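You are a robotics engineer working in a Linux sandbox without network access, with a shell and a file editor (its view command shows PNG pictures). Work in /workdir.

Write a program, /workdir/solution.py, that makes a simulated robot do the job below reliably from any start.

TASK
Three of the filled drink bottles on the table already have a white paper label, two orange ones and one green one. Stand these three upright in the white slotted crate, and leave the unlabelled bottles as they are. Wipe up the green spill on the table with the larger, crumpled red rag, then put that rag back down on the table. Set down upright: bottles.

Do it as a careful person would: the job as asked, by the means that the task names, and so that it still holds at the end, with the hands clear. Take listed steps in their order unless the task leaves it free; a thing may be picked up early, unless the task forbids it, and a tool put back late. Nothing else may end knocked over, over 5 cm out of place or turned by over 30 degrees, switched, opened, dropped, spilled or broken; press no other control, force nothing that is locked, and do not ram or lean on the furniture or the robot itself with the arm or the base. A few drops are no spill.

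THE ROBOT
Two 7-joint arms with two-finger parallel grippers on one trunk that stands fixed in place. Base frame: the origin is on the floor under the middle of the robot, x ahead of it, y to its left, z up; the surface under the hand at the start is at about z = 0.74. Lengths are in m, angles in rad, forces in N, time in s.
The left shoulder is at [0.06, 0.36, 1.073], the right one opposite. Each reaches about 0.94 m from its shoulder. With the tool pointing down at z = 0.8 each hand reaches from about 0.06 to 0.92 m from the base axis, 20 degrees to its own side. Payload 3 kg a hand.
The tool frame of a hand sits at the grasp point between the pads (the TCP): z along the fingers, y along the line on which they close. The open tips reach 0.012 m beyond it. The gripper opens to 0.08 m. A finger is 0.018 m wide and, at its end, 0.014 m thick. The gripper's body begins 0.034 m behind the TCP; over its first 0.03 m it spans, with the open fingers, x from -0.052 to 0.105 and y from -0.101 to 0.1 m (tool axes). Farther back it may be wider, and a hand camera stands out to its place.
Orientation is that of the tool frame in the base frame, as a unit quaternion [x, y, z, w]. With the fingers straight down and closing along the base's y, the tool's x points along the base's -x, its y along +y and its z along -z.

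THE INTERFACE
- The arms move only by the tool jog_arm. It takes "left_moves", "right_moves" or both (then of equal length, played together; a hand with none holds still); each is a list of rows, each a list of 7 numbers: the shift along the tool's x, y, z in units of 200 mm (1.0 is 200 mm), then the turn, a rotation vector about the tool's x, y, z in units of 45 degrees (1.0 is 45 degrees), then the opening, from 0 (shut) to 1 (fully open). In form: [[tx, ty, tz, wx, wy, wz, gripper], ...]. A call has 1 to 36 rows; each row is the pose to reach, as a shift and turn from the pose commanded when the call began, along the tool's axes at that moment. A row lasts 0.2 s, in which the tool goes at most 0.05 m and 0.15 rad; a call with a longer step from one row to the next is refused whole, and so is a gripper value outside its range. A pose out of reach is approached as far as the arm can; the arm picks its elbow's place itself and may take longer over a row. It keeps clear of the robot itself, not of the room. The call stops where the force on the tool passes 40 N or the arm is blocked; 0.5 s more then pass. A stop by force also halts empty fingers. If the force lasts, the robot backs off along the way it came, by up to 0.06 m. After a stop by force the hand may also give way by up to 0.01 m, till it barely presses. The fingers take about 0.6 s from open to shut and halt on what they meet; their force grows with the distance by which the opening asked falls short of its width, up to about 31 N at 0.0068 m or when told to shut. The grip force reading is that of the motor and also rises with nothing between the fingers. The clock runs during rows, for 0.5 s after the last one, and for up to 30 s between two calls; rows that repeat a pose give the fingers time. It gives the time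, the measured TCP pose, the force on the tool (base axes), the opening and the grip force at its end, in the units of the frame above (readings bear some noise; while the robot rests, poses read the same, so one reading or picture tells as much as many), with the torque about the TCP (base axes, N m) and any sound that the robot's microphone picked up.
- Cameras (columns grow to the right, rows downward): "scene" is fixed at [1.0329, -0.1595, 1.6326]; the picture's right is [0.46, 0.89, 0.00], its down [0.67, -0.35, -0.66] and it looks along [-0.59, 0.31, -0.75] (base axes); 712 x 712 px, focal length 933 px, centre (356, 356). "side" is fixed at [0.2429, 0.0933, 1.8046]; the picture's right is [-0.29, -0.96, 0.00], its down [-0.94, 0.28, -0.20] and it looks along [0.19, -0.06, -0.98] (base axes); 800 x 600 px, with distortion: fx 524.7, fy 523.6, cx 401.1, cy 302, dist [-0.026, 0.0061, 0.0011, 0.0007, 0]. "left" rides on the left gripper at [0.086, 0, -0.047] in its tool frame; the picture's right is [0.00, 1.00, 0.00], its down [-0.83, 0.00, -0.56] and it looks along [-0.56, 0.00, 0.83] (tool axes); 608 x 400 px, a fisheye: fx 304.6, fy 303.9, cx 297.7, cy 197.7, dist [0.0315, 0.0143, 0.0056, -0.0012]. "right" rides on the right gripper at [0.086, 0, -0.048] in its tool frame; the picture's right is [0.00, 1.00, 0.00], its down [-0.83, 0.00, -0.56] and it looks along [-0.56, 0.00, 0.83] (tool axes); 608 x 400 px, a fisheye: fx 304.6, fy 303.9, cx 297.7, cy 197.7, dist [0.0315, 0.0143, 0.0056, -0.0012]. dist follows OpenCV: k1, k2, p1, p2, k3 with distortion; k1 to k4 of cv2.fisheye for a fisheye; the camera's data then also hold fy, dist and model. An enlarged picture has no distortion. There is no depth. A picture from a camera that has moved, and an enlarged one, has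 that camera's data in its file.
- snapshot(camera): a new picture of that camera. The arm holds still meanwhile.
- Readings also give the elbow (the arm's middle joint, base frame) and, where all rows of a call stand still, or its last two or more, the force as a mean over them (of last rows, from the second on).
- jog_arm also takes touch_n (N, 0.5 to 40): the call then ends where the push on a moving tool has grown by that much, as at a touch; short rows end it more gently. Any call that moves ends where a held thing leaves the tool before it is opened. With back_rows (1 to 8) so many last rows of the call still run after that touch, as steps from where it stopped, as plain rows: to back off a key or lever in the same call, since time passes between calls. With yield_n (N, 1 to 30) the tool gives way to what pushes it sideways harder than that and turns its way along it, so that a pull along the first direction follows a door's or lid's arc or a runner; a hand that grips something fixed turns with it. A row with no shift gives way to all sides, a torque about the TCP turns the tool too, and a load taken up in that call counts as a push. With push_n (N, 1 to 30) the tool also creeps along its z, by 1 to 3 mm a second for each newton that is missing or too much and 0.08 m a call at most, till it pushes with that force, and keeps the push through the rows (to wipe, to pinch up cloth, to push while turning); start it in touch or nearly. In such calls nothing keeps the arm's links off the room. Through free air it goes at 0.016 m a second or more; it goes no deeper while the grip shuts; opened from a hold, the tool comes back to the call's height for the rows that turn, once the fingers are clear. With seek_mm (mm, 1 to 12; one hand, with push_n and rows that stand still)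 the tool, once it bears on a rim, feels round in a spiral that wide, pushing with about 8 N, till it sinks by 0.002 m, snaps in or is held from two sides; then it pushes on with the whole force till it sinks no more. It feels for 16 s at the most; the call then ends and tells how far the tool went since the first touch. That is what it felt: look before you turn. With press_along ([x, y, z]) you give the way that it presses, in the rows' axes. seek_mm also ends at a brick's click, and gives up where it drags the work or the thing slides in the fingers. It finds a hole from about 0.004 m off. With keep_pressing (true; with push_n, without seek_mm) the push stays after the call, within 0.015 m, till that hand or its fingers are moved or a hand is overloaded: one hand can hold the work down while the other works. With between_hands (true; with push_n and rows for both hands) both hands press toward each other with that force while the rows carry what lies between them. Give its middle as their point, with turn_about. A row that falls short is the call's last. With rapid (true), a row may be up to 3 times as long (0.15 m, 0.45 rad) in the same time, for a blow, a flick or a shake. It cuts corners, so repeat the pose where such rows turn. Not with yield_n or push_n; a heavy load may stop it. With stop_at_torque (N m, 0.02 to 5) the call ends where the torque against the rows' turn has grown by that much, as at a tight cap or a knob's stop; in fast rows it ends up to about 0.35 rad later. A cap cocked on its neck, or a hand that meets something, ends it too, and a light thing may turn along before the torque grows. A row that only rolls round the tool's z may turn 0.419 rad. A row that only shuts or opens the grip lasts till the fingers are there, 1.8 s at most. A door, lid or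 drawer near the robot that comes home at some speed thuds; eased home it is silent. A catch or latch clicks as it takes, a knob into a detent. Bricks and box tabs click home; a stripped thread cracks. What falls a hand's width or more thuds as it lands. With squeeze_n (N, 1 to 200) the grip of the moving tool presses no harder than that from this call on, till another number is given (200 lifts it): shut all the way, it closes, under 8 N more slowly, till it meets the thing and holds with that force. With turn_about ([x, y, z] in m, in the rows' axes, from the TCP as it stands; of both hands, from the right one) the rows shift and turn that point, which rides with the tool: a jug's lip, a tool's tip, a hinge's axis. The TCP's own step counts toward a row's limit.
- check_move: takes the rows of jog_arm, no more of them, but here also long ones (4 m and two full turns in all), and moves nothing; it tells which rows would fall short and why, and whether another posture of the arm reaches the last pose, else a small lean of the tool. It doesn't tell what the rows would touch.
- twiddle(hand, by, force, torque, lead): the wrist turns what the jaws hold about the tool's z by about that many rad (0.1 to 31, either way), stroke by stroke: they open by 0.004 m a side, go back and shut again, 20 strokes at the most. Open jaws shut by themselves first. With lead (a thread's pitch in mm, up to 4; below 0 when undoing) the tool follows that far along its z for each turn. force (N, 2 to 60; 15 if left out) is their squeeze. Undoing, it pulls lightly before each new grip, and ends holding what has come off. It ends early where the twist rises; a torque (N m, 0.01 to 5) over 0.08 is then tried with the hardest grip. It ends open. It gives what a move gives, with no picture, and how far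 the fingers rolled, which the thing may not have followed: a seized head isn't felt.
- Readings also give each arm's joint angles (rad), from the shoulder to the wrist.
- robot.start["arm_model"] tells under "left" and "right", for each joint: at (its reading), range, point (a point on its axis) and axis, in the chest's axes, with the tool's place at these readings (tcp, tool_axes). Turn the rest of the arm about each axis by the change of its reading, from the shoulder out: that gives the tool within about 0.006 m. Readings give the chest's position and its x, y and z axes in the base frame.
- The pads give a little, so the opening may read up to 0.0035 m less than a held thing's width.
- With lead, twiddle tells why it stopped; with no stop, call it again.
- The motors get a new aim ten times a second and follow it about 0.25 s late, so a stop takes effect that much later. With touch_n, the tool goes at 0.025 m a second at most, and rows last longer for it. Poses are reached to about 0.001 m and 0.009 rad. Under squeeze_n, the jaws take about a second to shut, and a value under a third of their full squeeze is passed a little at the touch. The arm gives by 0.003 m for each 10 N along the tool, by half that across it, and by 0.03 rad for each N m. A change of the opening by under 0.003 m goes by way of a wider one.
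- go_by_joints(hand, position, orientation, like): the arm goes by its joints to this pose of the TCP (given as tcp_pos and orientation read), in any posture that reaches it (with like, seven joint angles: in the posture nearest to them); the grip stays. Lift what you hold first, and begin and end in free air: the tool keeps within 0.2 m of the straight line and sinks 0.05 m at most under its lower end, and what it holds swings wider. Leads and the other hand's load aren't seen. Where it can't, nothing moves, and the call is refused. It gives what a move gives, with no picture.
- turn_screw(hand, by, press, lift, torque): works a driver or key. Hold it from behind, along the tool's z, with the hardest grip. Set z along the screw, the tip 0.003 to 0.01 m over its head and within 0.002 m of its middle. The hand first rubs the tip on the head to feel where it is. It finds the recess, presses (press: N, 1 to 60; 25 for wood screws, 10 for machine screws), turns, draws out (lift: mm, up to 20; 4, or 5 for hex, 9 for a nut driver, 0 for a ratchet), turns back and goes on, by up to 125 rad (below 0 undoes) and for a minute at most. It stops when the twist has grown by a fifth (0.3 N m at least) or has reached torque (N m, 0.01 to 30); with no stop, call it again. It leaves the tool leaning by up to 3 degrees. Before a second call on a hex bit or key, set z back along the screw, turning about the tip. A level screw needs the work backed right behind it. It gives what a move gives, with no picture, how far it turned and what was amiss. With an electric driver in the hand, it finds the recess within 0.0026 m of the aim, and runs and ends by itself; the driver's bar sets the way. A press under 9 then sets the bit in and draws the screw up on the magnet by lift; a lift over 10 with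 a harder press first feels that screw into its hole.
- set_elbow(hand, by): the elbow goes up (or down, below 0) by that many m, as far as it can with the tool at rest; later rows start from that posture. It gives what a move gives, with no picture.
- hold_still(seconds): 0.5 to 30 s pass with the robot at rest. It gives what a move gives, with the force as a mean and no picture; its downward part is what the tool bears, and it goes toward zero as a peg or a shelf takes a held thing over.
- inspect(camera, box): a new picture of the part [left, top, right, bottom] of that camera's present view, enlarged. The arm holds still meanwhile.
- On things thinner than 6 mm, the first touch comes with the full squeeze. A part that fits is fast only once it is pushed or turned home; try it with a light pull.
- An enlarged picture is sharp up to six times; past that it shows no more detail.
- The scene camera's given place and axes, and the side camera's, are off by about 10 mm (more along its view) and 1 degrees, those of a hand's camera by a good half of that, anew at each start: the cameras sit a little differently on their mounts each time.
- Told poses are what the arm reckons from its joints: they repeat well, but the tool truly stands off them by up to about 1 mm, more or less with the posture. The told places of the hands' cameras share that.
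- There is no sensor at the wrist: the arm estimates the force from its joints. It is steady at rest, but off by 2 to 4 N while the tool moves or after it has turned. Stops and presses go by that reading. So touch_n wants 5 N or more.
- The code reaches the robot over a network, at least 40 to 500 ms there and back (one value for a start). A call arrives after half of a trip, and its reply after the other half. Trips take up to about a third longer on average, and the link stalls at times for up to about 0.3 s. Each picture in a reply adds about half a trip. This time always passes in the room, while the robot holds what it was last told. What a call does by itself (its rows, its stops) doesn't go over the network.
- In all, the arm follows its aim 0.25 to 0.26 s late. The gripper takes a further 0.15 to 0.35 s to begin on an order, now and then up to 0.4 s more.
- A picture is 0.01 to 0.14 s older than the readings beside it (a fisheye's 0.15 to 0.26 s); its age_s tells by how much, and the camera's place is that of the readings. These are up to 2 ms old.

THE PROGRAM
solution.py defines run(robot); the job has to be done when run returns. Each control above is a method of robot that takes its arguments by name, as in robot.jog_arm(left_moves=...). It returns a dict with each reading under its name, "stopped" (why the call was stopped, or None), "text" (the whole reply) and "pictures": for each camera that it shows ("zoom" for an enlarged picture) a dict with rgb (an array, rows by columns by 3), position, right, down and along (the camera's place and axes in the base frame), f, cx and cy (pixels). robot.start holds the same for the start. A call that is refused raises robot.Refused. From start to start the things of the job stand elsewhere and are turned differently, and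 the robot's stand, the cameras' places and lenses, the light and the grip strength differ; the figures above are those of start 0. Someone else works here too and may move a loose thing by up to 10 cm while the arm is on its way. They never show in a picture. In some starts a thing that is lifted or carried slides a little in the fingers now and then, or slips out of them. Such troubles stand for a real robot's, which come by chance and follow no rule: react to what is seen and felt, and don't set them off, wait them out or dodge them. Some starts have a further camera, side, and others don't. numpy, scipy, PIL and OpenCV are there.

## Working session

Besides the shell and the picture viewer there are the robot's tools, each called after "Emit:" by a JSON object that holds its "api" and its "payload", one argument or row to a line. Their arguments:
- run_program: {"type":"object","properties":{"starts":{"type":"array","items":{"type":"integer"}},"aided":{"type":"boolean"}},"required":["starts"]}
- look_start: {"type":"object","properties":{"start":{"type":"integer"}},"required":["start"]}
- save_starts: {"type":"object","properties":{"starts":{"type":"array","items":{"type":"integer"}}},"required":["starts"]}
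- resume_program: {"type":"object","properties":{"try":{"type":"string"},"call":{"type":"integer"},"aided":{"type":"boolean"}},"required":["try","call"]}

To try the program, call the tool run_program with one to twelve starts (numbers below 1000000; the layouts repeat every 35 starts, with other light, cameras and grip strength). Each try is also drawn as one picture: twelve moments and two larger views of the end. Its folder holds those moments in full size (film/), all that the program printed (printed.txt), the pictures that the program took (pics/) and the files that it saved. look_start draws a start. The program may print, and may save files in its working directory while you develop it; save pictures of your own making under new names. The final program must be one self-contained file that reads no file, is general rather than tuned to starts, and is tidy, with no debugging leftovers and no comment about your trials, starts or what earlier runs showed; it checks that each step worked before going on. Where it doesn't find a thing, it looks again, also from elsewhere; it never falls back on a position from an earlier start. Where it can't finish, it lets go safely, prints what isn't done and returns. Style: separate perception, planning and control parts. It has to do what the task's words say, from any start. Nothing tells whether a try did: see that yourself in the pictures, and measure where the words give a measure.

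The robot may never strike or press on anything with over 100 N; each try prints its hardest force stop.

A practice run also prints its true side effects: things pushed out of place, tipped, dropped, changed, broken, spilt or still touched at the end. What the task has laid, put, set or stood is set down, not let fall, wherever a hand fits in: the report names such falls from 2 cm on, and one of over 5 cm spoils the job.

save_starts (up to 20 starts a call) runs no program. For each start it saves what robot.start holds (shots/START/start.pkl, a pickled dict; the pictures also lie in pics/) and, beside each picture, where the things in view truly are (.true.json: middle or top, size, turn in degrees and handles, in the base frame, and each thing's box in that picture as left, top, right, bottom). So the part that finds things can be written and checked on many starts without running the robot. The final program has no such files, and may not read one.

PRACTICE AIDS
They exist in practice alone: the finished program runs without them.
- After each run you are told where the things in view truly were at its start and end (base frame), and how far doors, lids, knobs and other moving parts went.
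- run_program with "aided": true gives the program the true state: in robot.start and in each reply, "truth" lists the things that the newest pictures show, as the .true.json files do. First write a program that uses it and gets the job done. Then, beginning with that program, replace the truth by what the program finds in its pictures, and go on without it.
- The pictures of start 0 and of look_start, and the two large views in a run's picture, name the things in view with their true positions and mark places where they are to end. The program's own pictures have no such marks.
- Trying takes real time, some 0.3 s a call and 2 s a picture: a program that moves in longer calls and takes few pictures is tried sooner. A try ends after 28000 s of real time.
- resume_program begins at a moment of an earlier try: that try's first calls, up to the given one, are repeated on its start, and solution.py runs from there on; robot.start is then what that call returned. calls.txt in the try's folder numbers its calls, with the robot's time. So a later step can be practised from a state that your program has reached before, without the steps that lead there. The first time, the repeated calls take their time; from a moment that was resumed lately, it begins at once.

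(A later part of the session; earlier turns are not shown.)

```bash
        The force reading drifts, so a touch above the expected height counts only if it repeats.
        """
        last_touch = None
        for _ in range(8):
            if not self._jog({hand: self._steps(hand, [goal], 0.005)}, touch_n=TOUCH_N):
                return False
            here = self.now[hand][:3]
            if here[2] < expected_z + 0.003 or (last_touch is not None and length(here - last_touch) < 0.004):
                break
            last_touch = here
        return True

    def rub(self, hand, waypoints):
        """Follow level waypoints from where the tool touches, pressing down lightly."""
        level = [at_height(tool, self.now[hand][2]) for tool in waypoints]
        return self._jog({hand: self._steps(hand, level, 0.014)}, push_n=WIPE_N)

    def grip(self, hand, opening):
        """Open or shut the fingers; gives the opening that they reach."""
        self.asked_opening[hand] = opening
        self._note(self.robot.jog_arm(**{hand + "_moves": [[0.0] * 6 + [opening / FULL_OPENING]]}))
        return self.opening(hand)

    def shoot(self, hand, picture=None):
        picture = picture or self.robot.snapshot(camera=hand)["pictures"][hand]
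        return Shot(picture, self.now[hand][:3], self._axes(hand), self.opening(hand))

    def look(self, hand):
        return View(self.shoot(hand), self.mounts[hand])

    def look_around(self, stations):
        """Views of both cameras from each station; the first round also calibrates them."""
        if self.now["left"][0] + self.now["right"][0] > stations[0][0] + stations[-1][0]:
            stations = sorted(stations, key=lambda station: -station[0])
        shots = {hand: [] for hand in HANDS}
        for station in stations:
            self.move_both({hand: route(self.now[hand], mirrored(station, hand)) for hand in HANDS})
            for hand in HANDS:
                shots[hand].append(self.shoot(hand))
        self.mounts = self.mounts or {hand: calibrate_mount(shots[hand]) for hand in HANDS}
        return [View(shot, self.mounts[hand]) for hand in HANDS for shot in shots[hand]]


def other(hand):
    return HANDS[1 - HANDS.index(hand)]


class Job:
    """The steps of the task, each checked, and tried again from a fresh look where it fails."""

    def __init__(self, robot):
        self.arms = Arms(robot)
        self.scene = Scene()
        self.troubles = (Setback, robot.Refused)
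        self.surveys = itertools.cycle([SURVEY, SURVEY + SECOND_SURVEY])
        self.spill = self.rag_home = None
        self.held = None
        self.wiped = False
        self.open_steps = ["stand the labelled bottles in the crate", "wipe up the spill",
                           "put the rag back on the table"]

    def do(self):
        stations = SURVEY
        for _ in range(14):
            try:
                self.survey(stations)
                if not self.next_step():
                    return
                stations = SURVEY
            except self.troubles as trouble:
                print(f"Looking again: {trouble}.")
                stations = next(self.surveys)
                self.let_go()

    def next_step(self):
        """Do the first thing that the last survey shows to be undone; False if there is none."""
        bottles_done = sum(b.in_crate for b in self.scene.labelled()) == sum(LABELLED.values())
        rag, stain = self.large_rag(self.scene.views), self.stain(self.scene.views)
        wiped = self.wiped and stain is None
        rag_down = wiped and rag is not None and self.lies_on_table(rag)
        self.open_steps = [step for step, done in (
            ("stand the labelled bottles in the crate", bottles_done), ("wipe up the spill", wiped),
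            ("put the rag back on the table", rag_down)) if not done]
        if not bottles_done:
            self.crate_bottles()
        elif not rag_down:
            if rag is None or self.spill is None:
                raise Setback("the large rag or the spill is not to be seen")
            self.use_rag(rag, None if wiped else stain or self.spill)
        return bool(self.open_steps)

    def survey(self, stations):
        for hand in HANDS:
            if self.arms.opening(hand) < FULL_OPENING - 0.003:
                self.arms.rise(hand, HOVER_Z)
                self.arms.grip(hand, FULL_OPENING)
        self.scene.update(self.arms.look_around(stations))
        if self.scene.crate is None:
            raise Setback("the crate is not to be seen")

    def choose(self, options, path_of, what):
        """The first option (hand, poses...) whose path the arm can follow, the other arm parked."""
        for option in itertools.islice(options, 12):
            self.arms.park(other(option[0]))
            if self.arms.can_follow(option[0], path_of(*option)):
                return option
        raise Setback(f"found no way to {what}")

    def way_to(self, hand, tool):
        return route(self.arms.now[hand], tool)

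    def let_go(self):
        """Set down whatever is held where it was taken, and lift the hands clear."""
        try:
            if self.held is not None:
                (hand, grip), self.held = self.held, None
                if self.arms.opening(hand) > 0.001:
                    if length((self.arms.now[hand] - grip)[:2]) > 0.01:
                        self.arms.travel(hand, at_height(grip, CARRY_Z), CARRY_Z)
                    self.arms.feel_towards(hand, at_height(grip, grip[2] - 0.004), grip[2])
                self.arms.grip(hand, min(self.arms.opening(hand) + 0.025, FULL_OPENING))
            for hand in HANDS:
                self.arms.rise(hand, TRAVEL_Z, 0.02)
        except self.troubles as trouble:
            print(f"While letting go: {trouble}.")

    # The bottles

    def crate_bottles(self):
        self.find_labels()
        waiting = [b for b in self.scene.labelled() if not b.in_crate]
        if not waiting:
            raise Setback(f"no further labelled bottle ({' or '.join(self.scene.missing_colours())}) is seen")
        for bottle in sorted(waiting, key=lambda b: -b.xy[0]):
            self.crate_bottle(bottle)

    def find_labels(self):
        """Look round the likeliest bottles until all the labels have been seen."""
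        scene, examined = self.scene, []
        while len(examined) < 8:
            suspects = [b for b in scene.suspects() if b not in examined]
            if not suspects:
                break
            examined.append(suspects[0])
            self.examine(suspects[0])

    def examine(self, bottle):
        for _ in range(5):
            views = plan_label_views(self.scene, bottle, self.arms.now)
            if bottle.labelled or not views:
                return
            hand, tool = self.choose(views, self.way_to, "look at a bottle")
            self.arms.travel(hand, tool)
            self.scene.views.append(self.arms.look(hand))
            self.scene.read_labels(self.scene.views[-1])

    def crate_bottle(self, bottle):
        def whole_way(hand, grip, place):
            return self.way_to(hand, grip) + route(grip, place, CARRY_Z)

        hand, grip, place = self.choose(plan_transfers(self.scene, bottle, self.arms.now), whole_way,
                                        "take a bottle to the crate")
        self.grip_cap(hand, grip, bottle)
        self.stand_in_crate(hand, place, bottle)

    def grip_cap(self, hand, grip, bottle):
        arms, scene = self.arms, self.scene
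        arms.asked_opening[hand] = CAP_OPENING
        arms.travel(hand, at_height(grip, HOVER_Z))
        view = arms.look(hand)
        xy = fit_cap(view, bottle.xy, bottle.floor)
        if xy is None or length(xy - bottle.xy) > 0.015:
            raise Setback("the bottle is not where it was")
        bottle.xy = grip[:2] = xy
        arms.move(hand, [at_height(grip, grip[2] + 0.04)], 0.02)
        if arms.feel_towards(hand, grip, grip[2]) and arms.now[hand][2] > grip[2] + 0.004:
            raise Setback("the hand met something on its way down to the cap")
        self.held = hand, grip
        if abs(arms.grip(hand, 0.0) - 2 * CAP_RADIUS) > 0.005:
            raise Setback("the fingers did not close on the cap")

    def stand_in_crate(self, hand, place, bottle):
        arms, scene = self.arms, self.scene
        for _ in range(4):
            arms.travel(hand, at_height(place, CARRY_Z), CARRY_Z)
            self.expect_cap(hand)
            if not scene.follow_crate(arms.look(hand)):
                break
            places = cheapest(crate_places(hand, arms.now[hand], scene.others(bottle), scene.crate))
            _, place = self.choose(((hand, p) for p in places), self.way_to, "reach into the crate")
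        else:
            raise Setback("the crate's place is unclear")
        arms.feel_towards(hand, at_height(place, place[2] - 0.012), place[2])
        self.expect_cap(hand)
        if arms.now[hand][2] > place[2] + 0.025:
            raise Setback("the bottle met something above the crate's floor")
        arms.grip(hand, CAP_OPENING)
        self.held = None
        bottle.xy, bottle.floor = place[:2], TABLE_Z + CRATE_FLOOR_HEIGHT
        arms.rise(hand, TRAVEL_Z, 0.025)
        if fit_cap(arms.look(hand), bottle.xy, bottle.floor) is None:
            raise Setback("the bottle does not stand where it was set down")

    def expect_cap(self, hand):
        if self.arms.opening(hand) < CAP_RADIUS:
            raise Setback("the bottle slipped out of the fingers")

    # The rag and the spill

    def large_rag(self, views):
        rags = find_rags(views, self.scene.bottles, self.scene.crate)
        return next((rag for rag in rags if rag.folds > 0.02), None)

    def stain(self, views):
        """What there is of the spill; once wiped, smaller remains count too."""
        bottles, crate = self.scene.bottles, self.scene.crate
        if self.rag_home is None:
            self.spill = next(iter(find_spills(views, bottles, crate)), self.spill)
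            return self.spill
        area = Grid.around(self.spill.xy, np.sqrt(self.spill.area) + 0.07, 0.002)
        rests = find_spills(views, bottles, crate, area, 0.3e-4)
        return Patch(np.concatenate([r.cells for r in rests]), sum(r.area for r in rests)) if rests else None

    def lies_on_table(self, rag):
        return (self.scene.crate.outside(rag.cells, 0.0) > 0).mean() > 0.9

    def use_rag(self, rag, stain):
        """Take the rag, wipe until no stain is seen, and lay the rag down."""
        arms, scene = self.arms, self.scene
        free = FreeTable(scene.views, scene.bottles, scene.crate, [rag, self.spill])
        hand, outline = self.pick_up_rag(rag, free)
        for _ in range(3):
            if stain is None:
                break
            self.wipe(hand, plan_wipes(scene, free, hand, arms.now[hand], outline, stain))
            self.wiped = True
            stain = None
        places = plan_rag_places(scene, free, hand, arms.now[hand], outline, self.rag_home, self.spill)
        _, place = self.choose(((hand, p) for p in places), self.way_to, "lay the rag down")
        self.lower_rag(hand, place)
        arms.grip(hand, FULL_OPENING)
        self.held = None
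        arms.rise(hand, TRAVEL_Z, 0.025)

    def pick_up_rag(self, rag, free):
        arms, scene = self.arms, self.scene
        hands = sorted(HANDS, key=lambda h: length(self.spill.xy - SHOULDER[h][:2]))
        hands = [h for h in hands if plan_wipes(scene, free, h, np.zeros(5), np.zeros((1, 3)), self.spill)]
        grips = (grip for h in hands for grip in plan_rag_grips(scene, rag, arms.now, [h])[:6])
        hand, grip = self.choose(grips, self.way_to, "take the rag")
        arms.travel(hand, at_height(grip, RAG_CARRY_Z))
        if not shows_rag(arms.look(hand), rag):
            raise Setback("the rag is not where it was")
        arms.move(hand, [at_height(grip, TIPS_DOWN_Z + 0.035)], 0.025)
        arms.feel_towards(hand, at_height(grip, TIPS_DOWN_Z - 0.008), TIPS_DOWN_Z + 0.003)
        if arms.now[hand][2] > TIPS_DOWN_Z + 0.02:
            raise Setback("the hand met something on its way down to the rag")
        if self.rag_home is None:
            self.rag_home = rag.xy
        self.held = hand, grip
        arms.grip(hand, 0.0)
        arms.rise(hand, RAG_CARRY_Z, 0.025)
        self.expect_rag(hand)
        return hand, rag_outline(rag, grip)

    def expect_rag(self, hand):
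        if not holds_rag(self.arms.look(hand), self.arms.now[hand]):
            raise Setback("the rag is not in the fingers")

    def lower_rag(self, hand, tool):
        self.arms.travel(hand, at_height(tool, TIPS_DOWN_Z + 0.03), RAG_CARRY_Z)
        self.arms.feel_towards(hand, at_height(tool, TIPS_DOWN_Z - 0.008), TIPS_DOWN_Z + 0.005)

    def wipe(self, hand, paths):
        _, path = self.choose(((hand, p) for p in paths),
                              lambda _, path: self.way_to(hand, path[0]) + path[1:], "wipe the spill")
        self.lower_rag(hand, path[0])
        stopped = self.arms.rub(hand, path[1:])
        if stopped:
            raise Setback(f"the wiping was cut short ({stopped})")
        self.arms.rise(hand, RAG_CARRY_Z, 0.03)
        self.expect_rag(hand)


def run(robot):
    job = Job(robot)
    try:
        job.do()
    finally:
        job.let_go()
        print("Not done: " + "; ".join(job.open_steps) + "." if job.open_steps else "The job is done.")
E
python3 - <<'E'
def sub(f,a,b):
    s=open(f).read(); assert a in s,(f,a); open(f,'w').write(s.replace(a,b))
sub('parts/a_head.py','from scipy.spatial.transform','from scipy.spatial.distance import cdist\nfrom scipy.spatial.transform')
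sub('parts/d_more.py','area=WORK_AREA, least','grid=None, least')
sub('parts/d_more.py','grid = Grid(area, 0.002)','grid = grid or Grid(WORK_AREA, 0.002)')
sub('parts/d_more.py','''def stain_features''','''def shows_rag(view, rag):
    """Whether the rag still lies where it was found."""
    colour, seen = view.sample(lifted(rag.cells[None], TABLE_Z + 0.01))
    return seen.any() and is_red(colour)[seen].mean() > 0.75


def holds_rag(view, tool):
    """Whether red cloth hangs from the fingertips of a lifted hand."""
    below = np.array([[(0.012, y, z) for y in np.linspace(-0.008, 0.008, 7)]
                      for z in np.linspace(0.0, 0.03, 10)])
    return is_red(view.sample(below @ tool_axes(tool).T + tool[:3])[0]).mean() > 0.3


def stain_features''')
sub('parts/c_things.py','''    return [bottle for bottle in places if bottle.colour]''','''    bottles = [bottle for bottle in places if bottle.colour]
    return [bottle for bottle in bottles if confirm(views, bottle, bottles)]''')
sub('parts/c_things.py','''def find_bottles(views, crate, grid=None):''','''def confirm(views, bottle, bottles):
    """Whether a bottle is real: it stands in a crowd, or two views agree on its cap's outline."""
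    if sum(length(b.xy - bottle.xy) < 0.07 for b in bottles) > 2:
        return True
    fits = []
    for view in sorted(views, key=lambda view: length(view.position[:2] - bottle.xy)):
        xy = fit_cap(view, bottle.xy, bottle.floor)
        if xy is not None and length(xy - bottle.xy) < 0.015:
            fits.append(xy)
        if len(fits) == 2:
            bottle.xy = np.mean(fits, 0)
            return True
    return False


def find_bottles(views, crate):''')
sub('parts/c_things.py','''    grid = grid or Grid(WORK_AREA, 0.003)
    black, count''','''    grid = Grid(WORK_AREA, 0.003)
    black, _''')
E
cat > dev/tail.py <<'E'


# ---------------- dev logging
import pickle as _pk, time as _tm
_SHOTS=[]; _run=run
class _Spy:
    def __init__(s,r): s._r=r; s.start=r.start; s.Refused=r.Refused; s.st=dict(r.start); s.n=0
    def __getattr__(s,name):
        f=getattr(s._r,name)
        def call(**kw):
            s.n+=1
            try: r=f(**kw)
            except s.Refused as e: print('#',s.n,name,'REFUSED',e); raise
            if name=='snapshot':
                import sys
                fr=sys._getframe(1); names=[]
                while fr: names.append(fr.f_code.co_name); fr=fr.f_back
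                tag=[n for n in names if n not in('shoot','look','<listcomp>')][0]
                _SHOTS.append((tag,kw['camera'],r['pictures'][kw['camera']],{k:v for k,v in s.st.items() if k not in('pictures','truth','arm_model')},r.get('truth')))
                print('#',s.n,'snap',len(_SHOTS)-1,tag,kw['camera'])
            elif name=='check_move': print('#',s.n,'check',r['text'][:150])
            else:
                s.st.update(r)
                for h in HANDS:
                    if h+'_moves' in kw:
                        A=Rotation.from_quat(r[h+'_orientation']).as_matrix()
                        print('#',s.n,'t',r['time'],h,len(kw[h+'_moves']),{k:v for k,v in kw.items() if 'moves' not in k} or '',r[h+'_tcp_pos'],'y%.0f p%.0f'%(np.degrees(np.arctan2(-A[0,1],A[1,1])),np.degrees(np.arctan2(A[2,0],-A[2,2]))),'F',r[h+'_ft_force'],'op',r[h+'_opening'],r[h+'_gripper_force'],(r['stopped'] or '')[:110],[(k,v) for k,v in r.items() if 'sound' in k or 'hear' in k or 'micro' in k] or '')
            return r
        return call
_upd=Scene.update
def _u(self,views):
    _upd(self,views); print('# scene',self.crate,len(self.bottles),[(b.xy.round(3).tolist(),b.colour,int(b.paper),round(float(self.gap(b)),3)) for b in self.bottles if b.paper or self.gap(b)>0.015])
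Scene.update=_u
_ex=Job.examine
def _e(self,b):
    print('# examine',b.xy.round(3),b.colour,b.paper); r=_ex(self,b); print('# examined',b.paper,b.room_for_label().sum()); return r
Job.examine=_e
def run(robot):
    try: _run(_Spy(robot))
    finally:
        _pk.dump(_SHOTS,open('shots.pkl','wb')); print(' '*3000)
E
cat > dev/build.sh <<'E'
cd /workdir; cat parts/*.py > dev/sol.py; cat dev/sol.py dev/tail.py $1 > solution.py
E
sh dev/build.sh; cat > dev/t_plan.py <<'E'
from t_cal import *
from mont import mont
ims=[]
for s,S in runs():
    L=load(S,('start','far','near')); V=[l[2] for l in L]
    sc=Scene(); t0=time.time(); sc.update(V); t1=time.time()
    T=[t for t in L[0][4] if t['name']=='white crate'][0]
    now={h:mirrored(SURVEY[-1],h) for h in HANDS}
    lab=[np.array(t['centre'][:2]) for t in L[0][4] if t['name']=='labelled bottle']
    print(s,'%.1f'%(t1-t0),((sc.crate.xy-T['top'][:2])*1e3).round(),len(sc.bottles),'lab',len(sc.labelled()),'susp',[(int(min(length(b.xy-x) for x in lab)<.02),round(float(sc.gap(b)),3)) for b in sc.suspects()[:5]])
    o=[]
    for x in lab:
        b=min(sc.bottles,key=lambda b:length(b.xy-x)); t0=time.time(); P=plan_transfers(sc,b,now); t1=time.time(); W=plan_label_views(sc,b,now); t2=time.time()
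        h,g,p=P[0]; o.append('%s p%.0f y%.0f>%.0f e%.1f t%.1f/%.1f nv%d'%(h,*np.degrees([g[4],g[3],p[3]]),length(b.xy-x)*1e3,t1-t0,t2-t1,len(W)))
    print('   ',o)
    rag=find_rags(V,sc.bottles,sc.crate)[0]; sp=find_spills(V,sc.bottles,sc.crate)[0]
    fr=FreeTable(V,sc.bottles,sc.crate,[rag,sp]); ims.append(cv2.applyColorMap(np.where(fr.distance>0,np.clip(60+fr.distance*1300,0,255),0).astype(np.uint8),cv2.COLORMAP_VIRIDIS))
    sc.bottles=[b for b in sc.bottles if min(length(b.xy-x) for x in lab)>.02]
    t0=time.time(); h,g=plan_rag_grips(sc,rag,now,['right'])[0]; t1=time.time(); ol=rag_outline(rag,g); W=plan_wipes(sc,fr,h,g,ol,sp); t2=time.time(); P=next(plan_rag_places(sc,fr,h,g,ol,rag.xy,sp)); t3=time.time()
    print('    rag',(g[:2]-rag.xy).round(3),np.degrees(g[3:]).round(),'wipes',len(W),W and np.degrees(W[0][0][3]).round(),'place',(P[:2]-rag.xy).round(3),np.degrees(P[3]).round(),'t %.1f %.1f %.1f'%(t1-t0,t2-t1,t3-t2))
cv2.imwrite('out/m1.png',mont(ims,5))
E
python3 dev/t_plan.py
```

```text
Traceback (most recent call last):
  File "/workdir/dev/t_plan.py", line 10, in <module>
    print(s,'%.1f'%(t1-t0),((sc.crate.xy-T['top'][:2])*1e3).round(),len(sc.bottles),'lab',len(sc.labelled()),'susp',[(int(min(length(b.xy-x) for x in lab)<.02),round(float(sc.gap(b)),3)) for b in sc.suspects()[:5]])
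                                                                                              ~~~~~~~~~~~^^
  File "/workdir/dev/sol.py", line 670, in labelled
    found = sorted((b for b in self.bottles if b.labelled), key=lambda b: (-b.in_crate, -b.paper))
  File "/workdir/dev/sol.py", line 670, in <lambda>
    found = sorted((b for b in self.bottles if b.labelled), key=lambda b: (-b.in_crate, -b.paper))
                                                                           ^^^^^^^^^^^
TypeError: The numpy boolean negative, the `-` operator, is not supported, use the `~` operator or the logical_not function instead.
```

View /workdir/out/m1.png

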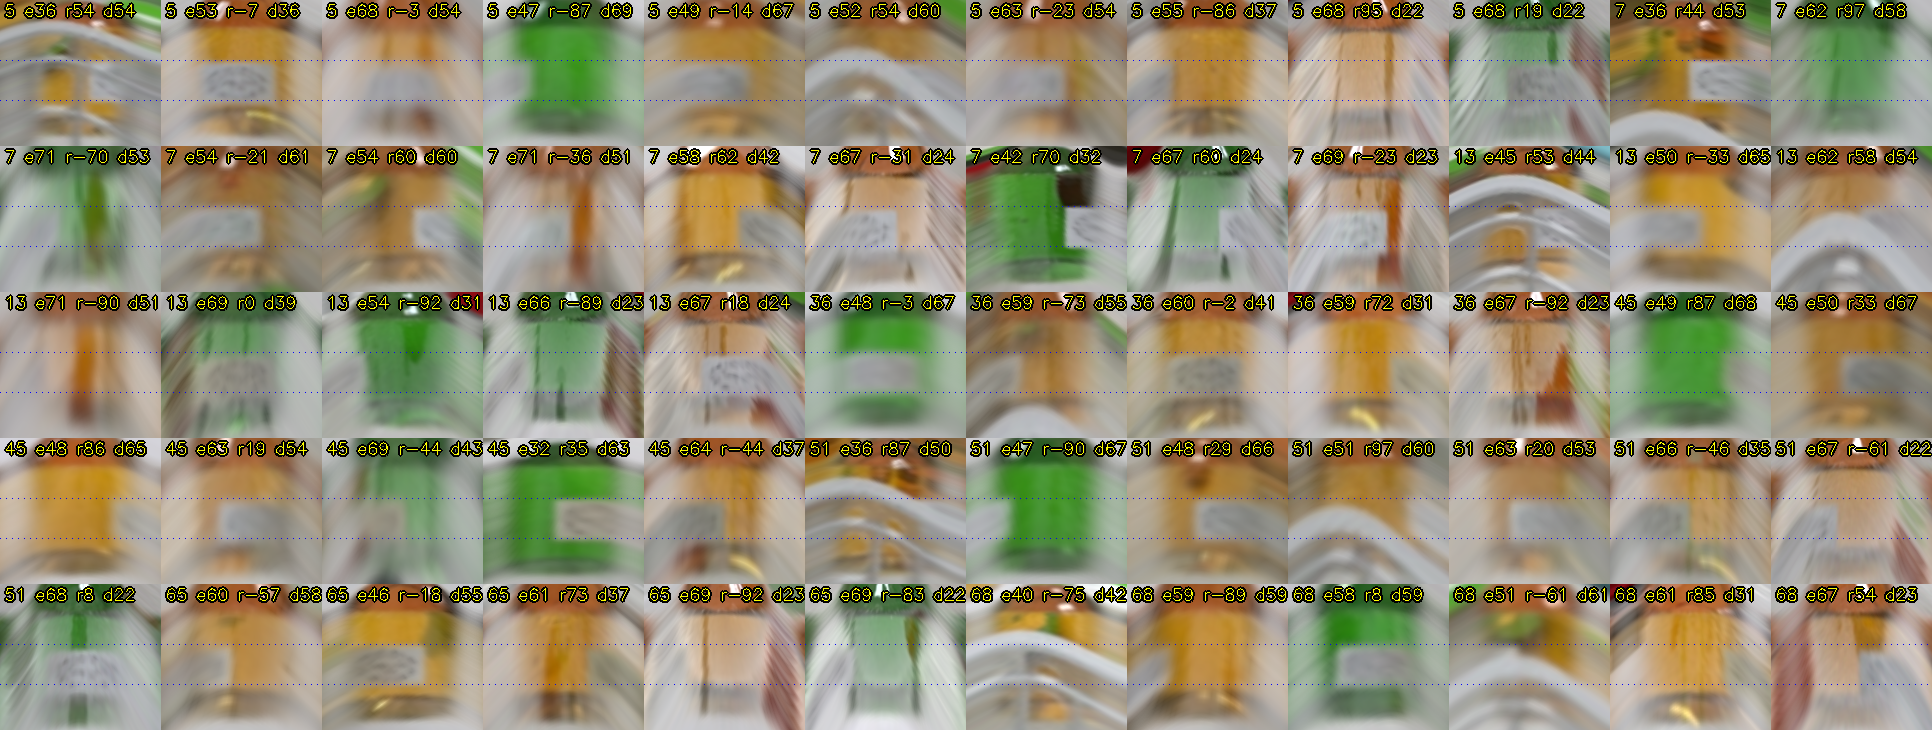

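```bash
cd /workdir && wc -l parts/* && cat dev/build.sh dev/tail.py && cat parts/a_head.py parts/b_view.py
```

```text
   79 parts/a_head.py
  212 parts/b_view.py
  188 parts/c_things.py
  211 parts/d_more.py
  241 parts/f_plan.py
  400 parts/g_control.py
 1331 total
cd /workdir; cat parts/*.py > dev/sol.py; cat dev/sol.py dev/tail.py $1 > solution.py


# ---------------- dev logging
import pickle as _pk, time as _tm
_SHOTS=[]; _run=run
class _Spy:
    def __init__(s,r): s._r=r; s.start=r.start; s.Refused=r.Refused; s.st=dict(r.start); s.n=0
    def __getattr__(s,name):
        f=getattr(s._r,name)
        def call(**kw):
            s.n+=1
            try: r=f(**kw)
            except s.Refused as e: print('#',s.n,name,'REFUSED',e); raise
            if name=='snapshot':
                import sys
                fr=sys._getframe(1); names=[]
                while fr: names.append(fr.f_code.co_name); fr=fr.f_back
                tag=[n for n in names if n not in('shoot','look','<listcomp>')][0]
                _SHOTS.append((tag,kw['camera'],r['pictures'][kw['camera']],{k:v for k,v in s.st.items() if k not in('pictures','truth','arm_model')},r.get('truth')))
                print('#',s.n,'snap',len(_SHOTS)-1,tag,kw['camera'])
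            elif name=='check_move': print('#',s.n,'check',r['text'][:150])
            else:
                s.st.update(r)
                for h in HANDS:
                    if h+'_moves' in kw:
                        A=Rotation.from_quat(r[h+'_orientation']).as_matrix()
                        print('#',s.n,'t',r['time'],h,len(kw[h+'_moves']),{k:v for k,v in kw.items() if 'moves' not in k} or '',r[h+'_tcp_pos'],'y%.0f p%.0f'%(np.degrees(np.arctan2(-A[0,1],A[1,1])),np.degrees(np.arctan2(A[2,0],-A[2,2]))),'F',r[h+'_ft_force'],'op',r[h+'_opening'],r[h+'_gripper_force'],(r['stopped'] or '')[:110],[(k,v) for k,v in r.items() if 'sound' in k or 'hear' in k or 'micro' in k] or '')
            return r
        return call
_upd=Scene.update
def _u(self,views):
    _upd(self,views); print('# scene',self.crate,len(self.bottles),[(b.xy.round(3).tolist(),b.colour,int(b.paper),round(float(self.gap(b)),3)) for b in self.bottles if b.paper or self.gap(b)>0.015])
Scene.update=_u
_ex=Job.examine
def _e(self,b):
    print('# examine',b.xy.round(3),b.colour,b.paper); r=_ex(self,b); print('# examined',b.paper,b.room_for_label().sum()); return r
Job.examine=_e
def run(robot):
    try: _run(_Spy(robot))
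    finally:
        _pk.dump(_SHOTS,open('shots.pkl','wb')); print(' '*3000)
"""Stand the labelled bottles in the crate, wipe up the spill with the large rag, put the rag back.

The file has three parts. PERCEPTION turns pictures of the two hand cameras into places,
PLANNING turns places into tool poses, and CONTROL moves the arms and checks every step.

A tool pose is (x, y, z, yaw, pitch). The fingers always close along a level line. At yaw 0 and
pitch 0 they point straight down with the camera on the robot's side; a positive pitch raises
the camera's side. Yaw is not wrapped, so it also says which way round the wrist turns.
"""
import itertools
from dataclasses import dataclass, field

import cv2
import numpy as np
from scipy import ndimage
from scipy.optimize import least_squares
from scipy.spatial.distance import cdist
from scipy.spatial.transform import Rotation

deg = np.radians

# The things of the job (m).
TABLE_Z = 0.74
BOTTLE_HEIGHT, BOTTLE_RADIUS, SHOULDER_HEIGHT = 0.157, 0.0245, 0.125
CAP_HEIGHT, CAP_RADIUS = 0.018, 0.0165
LABEL_BAND, DRINK_BAND = (0.046, 0.066), (0.084, 0.100)
LABELLED = {"orange": 2, "green": 1}
CRATE_RIM = np.array([0.2305, 0.1615])
CRATE_FLOOR = np.array([0.201, 0.132])
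CRATE_HEIGHT, CRATE_FLOOR_HEIGHT, RIM_WIDTH, RIM_CORNER = 0.145, 0.005, 0.013, 0.035
WORK_AREA = (0.12, 1.20, -0.70, 0.62)

# The robot (m).
HANDS = ("left", "right")
SIDE = {"left": 1.0, "right": -1.0}
FULL_OPENING, TIP_LENGTH = 0.08, 0.012
SHOULDER = {hand: np.array([0.06, 0.36 * SIDE[hand], 1.073]) for hand in HANDS}
WRIST_BEHIND_TCP, WRIST_OFFSET = 0.207, 0.088
CAMERA_PLACE = np.array([0.086, 0.0, -0.0475])
CAMERA_AXES = np.array([[0.0, 1.0, 0.0], [-0.827, 0.0, -0.562], [-0.562, 0.0, 0.827]])
OPEN_PADS = np.array([[0.0007, -0.0452, 0.0026], [0.0007, 0.0452, 0.0026]])


def pose(xy, z, yaw=0.0, pitch=0.0):
    return np.array([xy[0], xy[1], z, yaw, pitch], float)


def at_height(tool, z):
    return pose(tool, z, tool[3], tool[4])


def tool_axes(tool):
    """The tool's x, y and z axes as the columns of a matrix."""
    cy, sy, cp, sp = np.cos(tool[3]), np.sin(tool[3]), np.cos(tool[4]), np.sin(tool[4])
    return np.array([[-cy * cp, -sy, -cy * sp], [-sy * cp, cy, -sy * sp], [sp, 0.0, -cp]])


def heading(angle):
    return np.stack([np.cos(angle), np.sin(angle)], -1)


def bearing(vector):
    return np.arctan2(vector[1], vector[0])


def wrap(angle):
    return (angle + np.pi) % (2 * np.pi) - np.pi


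def length(vectors):
    return np.linalg.norm(vectors, axis=-1)


def lifted(xy, z):
    """Points of the plane, given their heights."""
    xy = np.asarray(xy, float)
    return np.stack(np.broadcast_arrays(xy[..., 0], xy[..., 1], z), -1)


# ======================================================================================
# PERCEPTION
# ======================================================================================

class Grid:
    """Square cells over a level rectangle; rows run along x, columns along y."""

    def __init__(self, area, cell):
        self.cell = cell
        self.origin = np.array([area[0], area[2]])
        self.xy = np.stack(np.meshgrid(np.arange(area[0], area[1], cell),
                                       np.arange(area[2], area[3], cell), indexing="ij"), -1)

    @classmethod
    def around(cls, xy, half, cell):
        return cls((xy[0] - half, xy[0] + half, xy[1] - half, xy[1] + half), cell)

    def disc(self, radius):
        steps = np.arange(-int(radius / self.cell), int(radius / self.cell) + 1) * self.cell
        return (np.hypot(steps[:, None], steps) <= radius).astype(np.uint8)

    def read(self, values, xy):
        """The values at these places; zero outside the grid."""
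        index = np.moveaxis((np.atleast_2d(xy) - self.origin) / self.cell, -1, 0)
        return ndimage.map_coordinates(values, index, order=1, output=np.float32)

    def blobs(self, mask, least_area):
        """The connected parts of a mask, largest first."""
        count, names, stats, _ = cv2.connectedComponentsWithStats(mask.astype(np.uint8))
        areas = stats[:, cv2.CC_STAT_AREA] * self.cell ** 2
        return [names == i for i in sorted(range(1, count), key=lambda i: -areas[i])
                if areas[i] >= least_area]


def to_pixels(picture, points):
    """Pixels of points that are given in the camera's own axes."""
    x, y, z = np.moveaxis(points, -1, 0)
    radius = np.hypot(x, y) + 1e-9
    angle = np.minimum(np.arctan2(radius, z), 1.5)
    k = picture.get("dist")
    if picture.get("model") == "fisheye":
        a2 = angle * angle
        spread = angle * (1 + a2 * (k[0] + a2 * (k[1] + a2 * (k[2] + a2 * k[3]))))
    else:
        spread = np.tan(angle)
        if k is not None:
            s2 = np.minimum(spread * spread, 4.0)
            spread = spread * (1 + s2 * (k[0] + s2 * k[1]))
    column = picture["cx"] + picture["f"] * x * spread / radius
    row = picture["cy"] + picture.get("fy", picture["f"]) * y * spread / radius
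    return np.stack([column, row], -1) - 0.5


@dataclass
class Shot:
    """A hand camera's picture with the hand's readings at that moment."""
    picture: dict
    tcp: np.ndarray
    tool_axes: np.ndarray
    opening: float

    @property
    def camera_axes(self):
        return np.array([self.picture[name] for name in ("right", "down", "along")], float)


def calibrate_mount(shots):
    """How a camera truly sits on its hand (turn, place of the TCP), from where it sees the pads.

    The open pads are the only thing that stays dark in every picture.
    """
    shot = shots[0]
    told_tcp = shot.camera_axes @ (shot.tcp - shot.picture["position"])
    pads = OPEN_PADS @ (shot.camera_axes @ shot.tool_axes).T
    light = cv2.blur(np.max([s.picture["rgb"] for s in shots], 0).max(-1), (3, 3))
    dark = cv2.morphologyEx((light < 0.6 * np.median(light)).astype(np.uint8),
                            cv2.MORPH_OPEN, np.ones((7, 7), np.uint8))
    _, _, stats, middles = cv2.connectedComponentsWithStats(dark)
    middles = middles[1:][stats[1:, cv2.CC_STAT_AREA] > (0.12 * shot.picture["f"]) ** 2]
    expected = to_pixels(shot.picture, pads + told_tcp)
    misses = length(middles[None] - expected[:, None])
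    if len(middles) < 2 or misses.min(1).max() > 0.25 * shot.picture["f"]:
        return np.eye(3), told_tcp
    seen = middles[misses.argmin(1)]

    def mount(change):
        return Rotation.from_rotvec(change[:3] * 0.006).as_matrix(), told_tcp + change[3:] * 0.004

    def residuals(change):
        turn, tcp = mount(change)
        miss = to_pixels(shot.picture, (pads + tcp) @ turn.T) - seen
        return np.concatenate([miss.ravel() / 0.5, change])

    return mount(least_squares(residuals, np.zeros(6)).x)


class View:
    """A calibrated picture; its colours are scaled so that the tablecloth is (1, 1, 1)."""

    def __init__(self, shot, mount):
        turn, tcp = mount
        self.picture = shot.picture
        self.position = shot.tcp - tcp @ shot.camera_axes
        self.axes = turn @ shot.camera_axes
        self.clear = self._unhidden(shot)
        self.colour = self._balanced(cv2.GaussianBlur(shot.picture["rgb"].astype(np.float32),
                                                      (0, 0), 0.6))

    def _unhidden(self, shot):
        """1 where the picture shows the room, 0 on the own hand and at the border."""
        mask = np.zeros(shot.picture["rgb"].shape[:2], np.float32)
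        mask[2:-2, 2:-2] = 1.0
        inner = shot.opening / 2 - 0.002
        parts = [((-0.03, 0.02), (y, y + 0.02), (-0.045, -0.034))
                 for y in np.arange(-0.11, 0.1, 0.02)]
        for sign in (-1, 1):
            parts.append(((-0.011, 0.011), (sign * inner, sign * (inner + 0.019)), (-0.012, 0.014)))
            parts.append(((-0.012, 0.012), (sign * inner, sign * (inner + 0.031)), (-0.04, -0.008)))
        for part in parts:
            corners = np.array(list(itertools.product(*part))) @ shot.tool_axes.T + shot.tcp
            cv2.fillConvexPoly(mask, cv2.convexHull(self.project(corners).astype(np.int32)), 0.0)
        return mask

    def _balanced(self, rgb):
        cloth, seen = self.sample(lifted(Grid((0.3, 1.0, -0.5, 0.4), 0.008).xy, TABLE_Z), rgb)
        cloth = cloth[seen] if seen.sum() > 200 else rgb[::8, ::8].reshape(-1, 3)
        pale = cloth[(cloth.min(1) > 0.68 * cloth.max(1)) & (cloth.min(1) > 50)]
        return rgb / np.maximum(np.median(pale if len(pale) > 50 else cloth, 0), 1.0)

    def project(self, points):
        return to_pixels(self.picture, (points - self.position) @ self.axes.T)

    def read(self, pixels, image=None):
        """The colours at a two-dimensional array of pixels, and which of them show the room."""
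        pixels = pixels.astype(np.float32)
        values = cv2.remap(self.colour if image is None else image, pixels, None, cv2.INTER_LINEAR)
        return values, cv2.remap(self.clear, pixels, None, cv2.INTER_LINEAR) > 0.99

    def sample(self, points, image=None):
        return self.read(self.project(points), image)


def ramp(value, low, high):
    return np.clip((value - low) / (high - low), 0.0, 1.0)


def channels(colour):
    """Red, green, blue, the largest of them and the smallest."""
    red, green, blue = np.moveaxis(colour, -1, 0)
    return (red, green, blue, np.maximum(np.maximum(red, green), blue),
            np.minimum(np.minimum(red, green), blue))


def blackness(colour):
    *_, most, least = channels(colour)
    return ramp(most + 1.5 * (most - least), 0.75, 0.45)


def is_orange(colour):
    red, green, blue, _, _ = channels(colour)
    return (red > 0.35) & (blue < 0.68 * red) & (green > 0.33 * red) & (green < 0.86 * red)


def is_green(colour):
    red, green, blue, _, _ = channels(colour)
    return (green > 0.15) & (red < 0.8 * green) & (blue < 0.72 * green)


def is_red(colour):
    red, green, blue, _, _ = channels(colour)
    return (red > 0.1) & (green < 0.3 * red + 0.03) & (blue < 0.38 * red + 0.03)


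def is_pale(colour):
    *_, most, least = channels(colour)
    return (least > 0.4) & (least > 0.76 * most)


def fit_cap(view, xy, floor=TABLE_Z):
    """The place of a standing bottle near xy, from its cap's outline; None if none fits."""
    rings = np.concatenate([lifted(CAP_RADIUS * heading(deg(np.arange(0, 360, 6))), z)
                            for z in floor + BOTTLE_HEIGHT - np.array([0.001, CAP_HEIGHT])])
    normals = heading(deg(np.arange(0, 360, 9)))

    def outline(place):
        pixels = view.project(rings + lifted(place, 0.0))
        return pixels[(pixels @ normals.T).argmax(0)]

    xy = np.array(xy, float)
    for search in (0.6, 0.35, 0.25):
        points = outline(xy)
        radius = length(points - points.mean(0)).min()
        steps = np.linspace(-1, 1, 41) * max(search * radius, 4.0)
        colours, seen = view.read(points[:, None] + steps[:, None] * normals[:, None])
        black = blackness(colours)
        fall = -ndimage.gaussian_filter1d(black, 2.0, axis=1, order=1, mode="nearest")
        usable = seen.all(1) & (black[:, :8].mean(1) > 0.5) & (black.min(1) < 0.4)
        if usable.sum() < 12:
            return None
        edges = points + steps[fall.argmax(1), None] * normals

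        def residuals(guess):
            return (((edges - outline(guess[:2] / 1000)) * normals).sum(1) - guess[2])[usable]

        fit = least_squares(lambda guess: np.append(residuals(guess), guess[2]),
                            [*(1000 * xy), 0.0], loss="soft_l1", f_scale=0.7, max_nfev=15)
        xy = fit.x[:2] / 1000
    on_outline = np.abs(residuals(fit.x)) < max(1.2, 0.06 * radius)
    right_size = abs(fit.x[2]) < 1.5 + 0.08 * radius
    return xy if on_outline.sum() >= 18 and right_size else None
```

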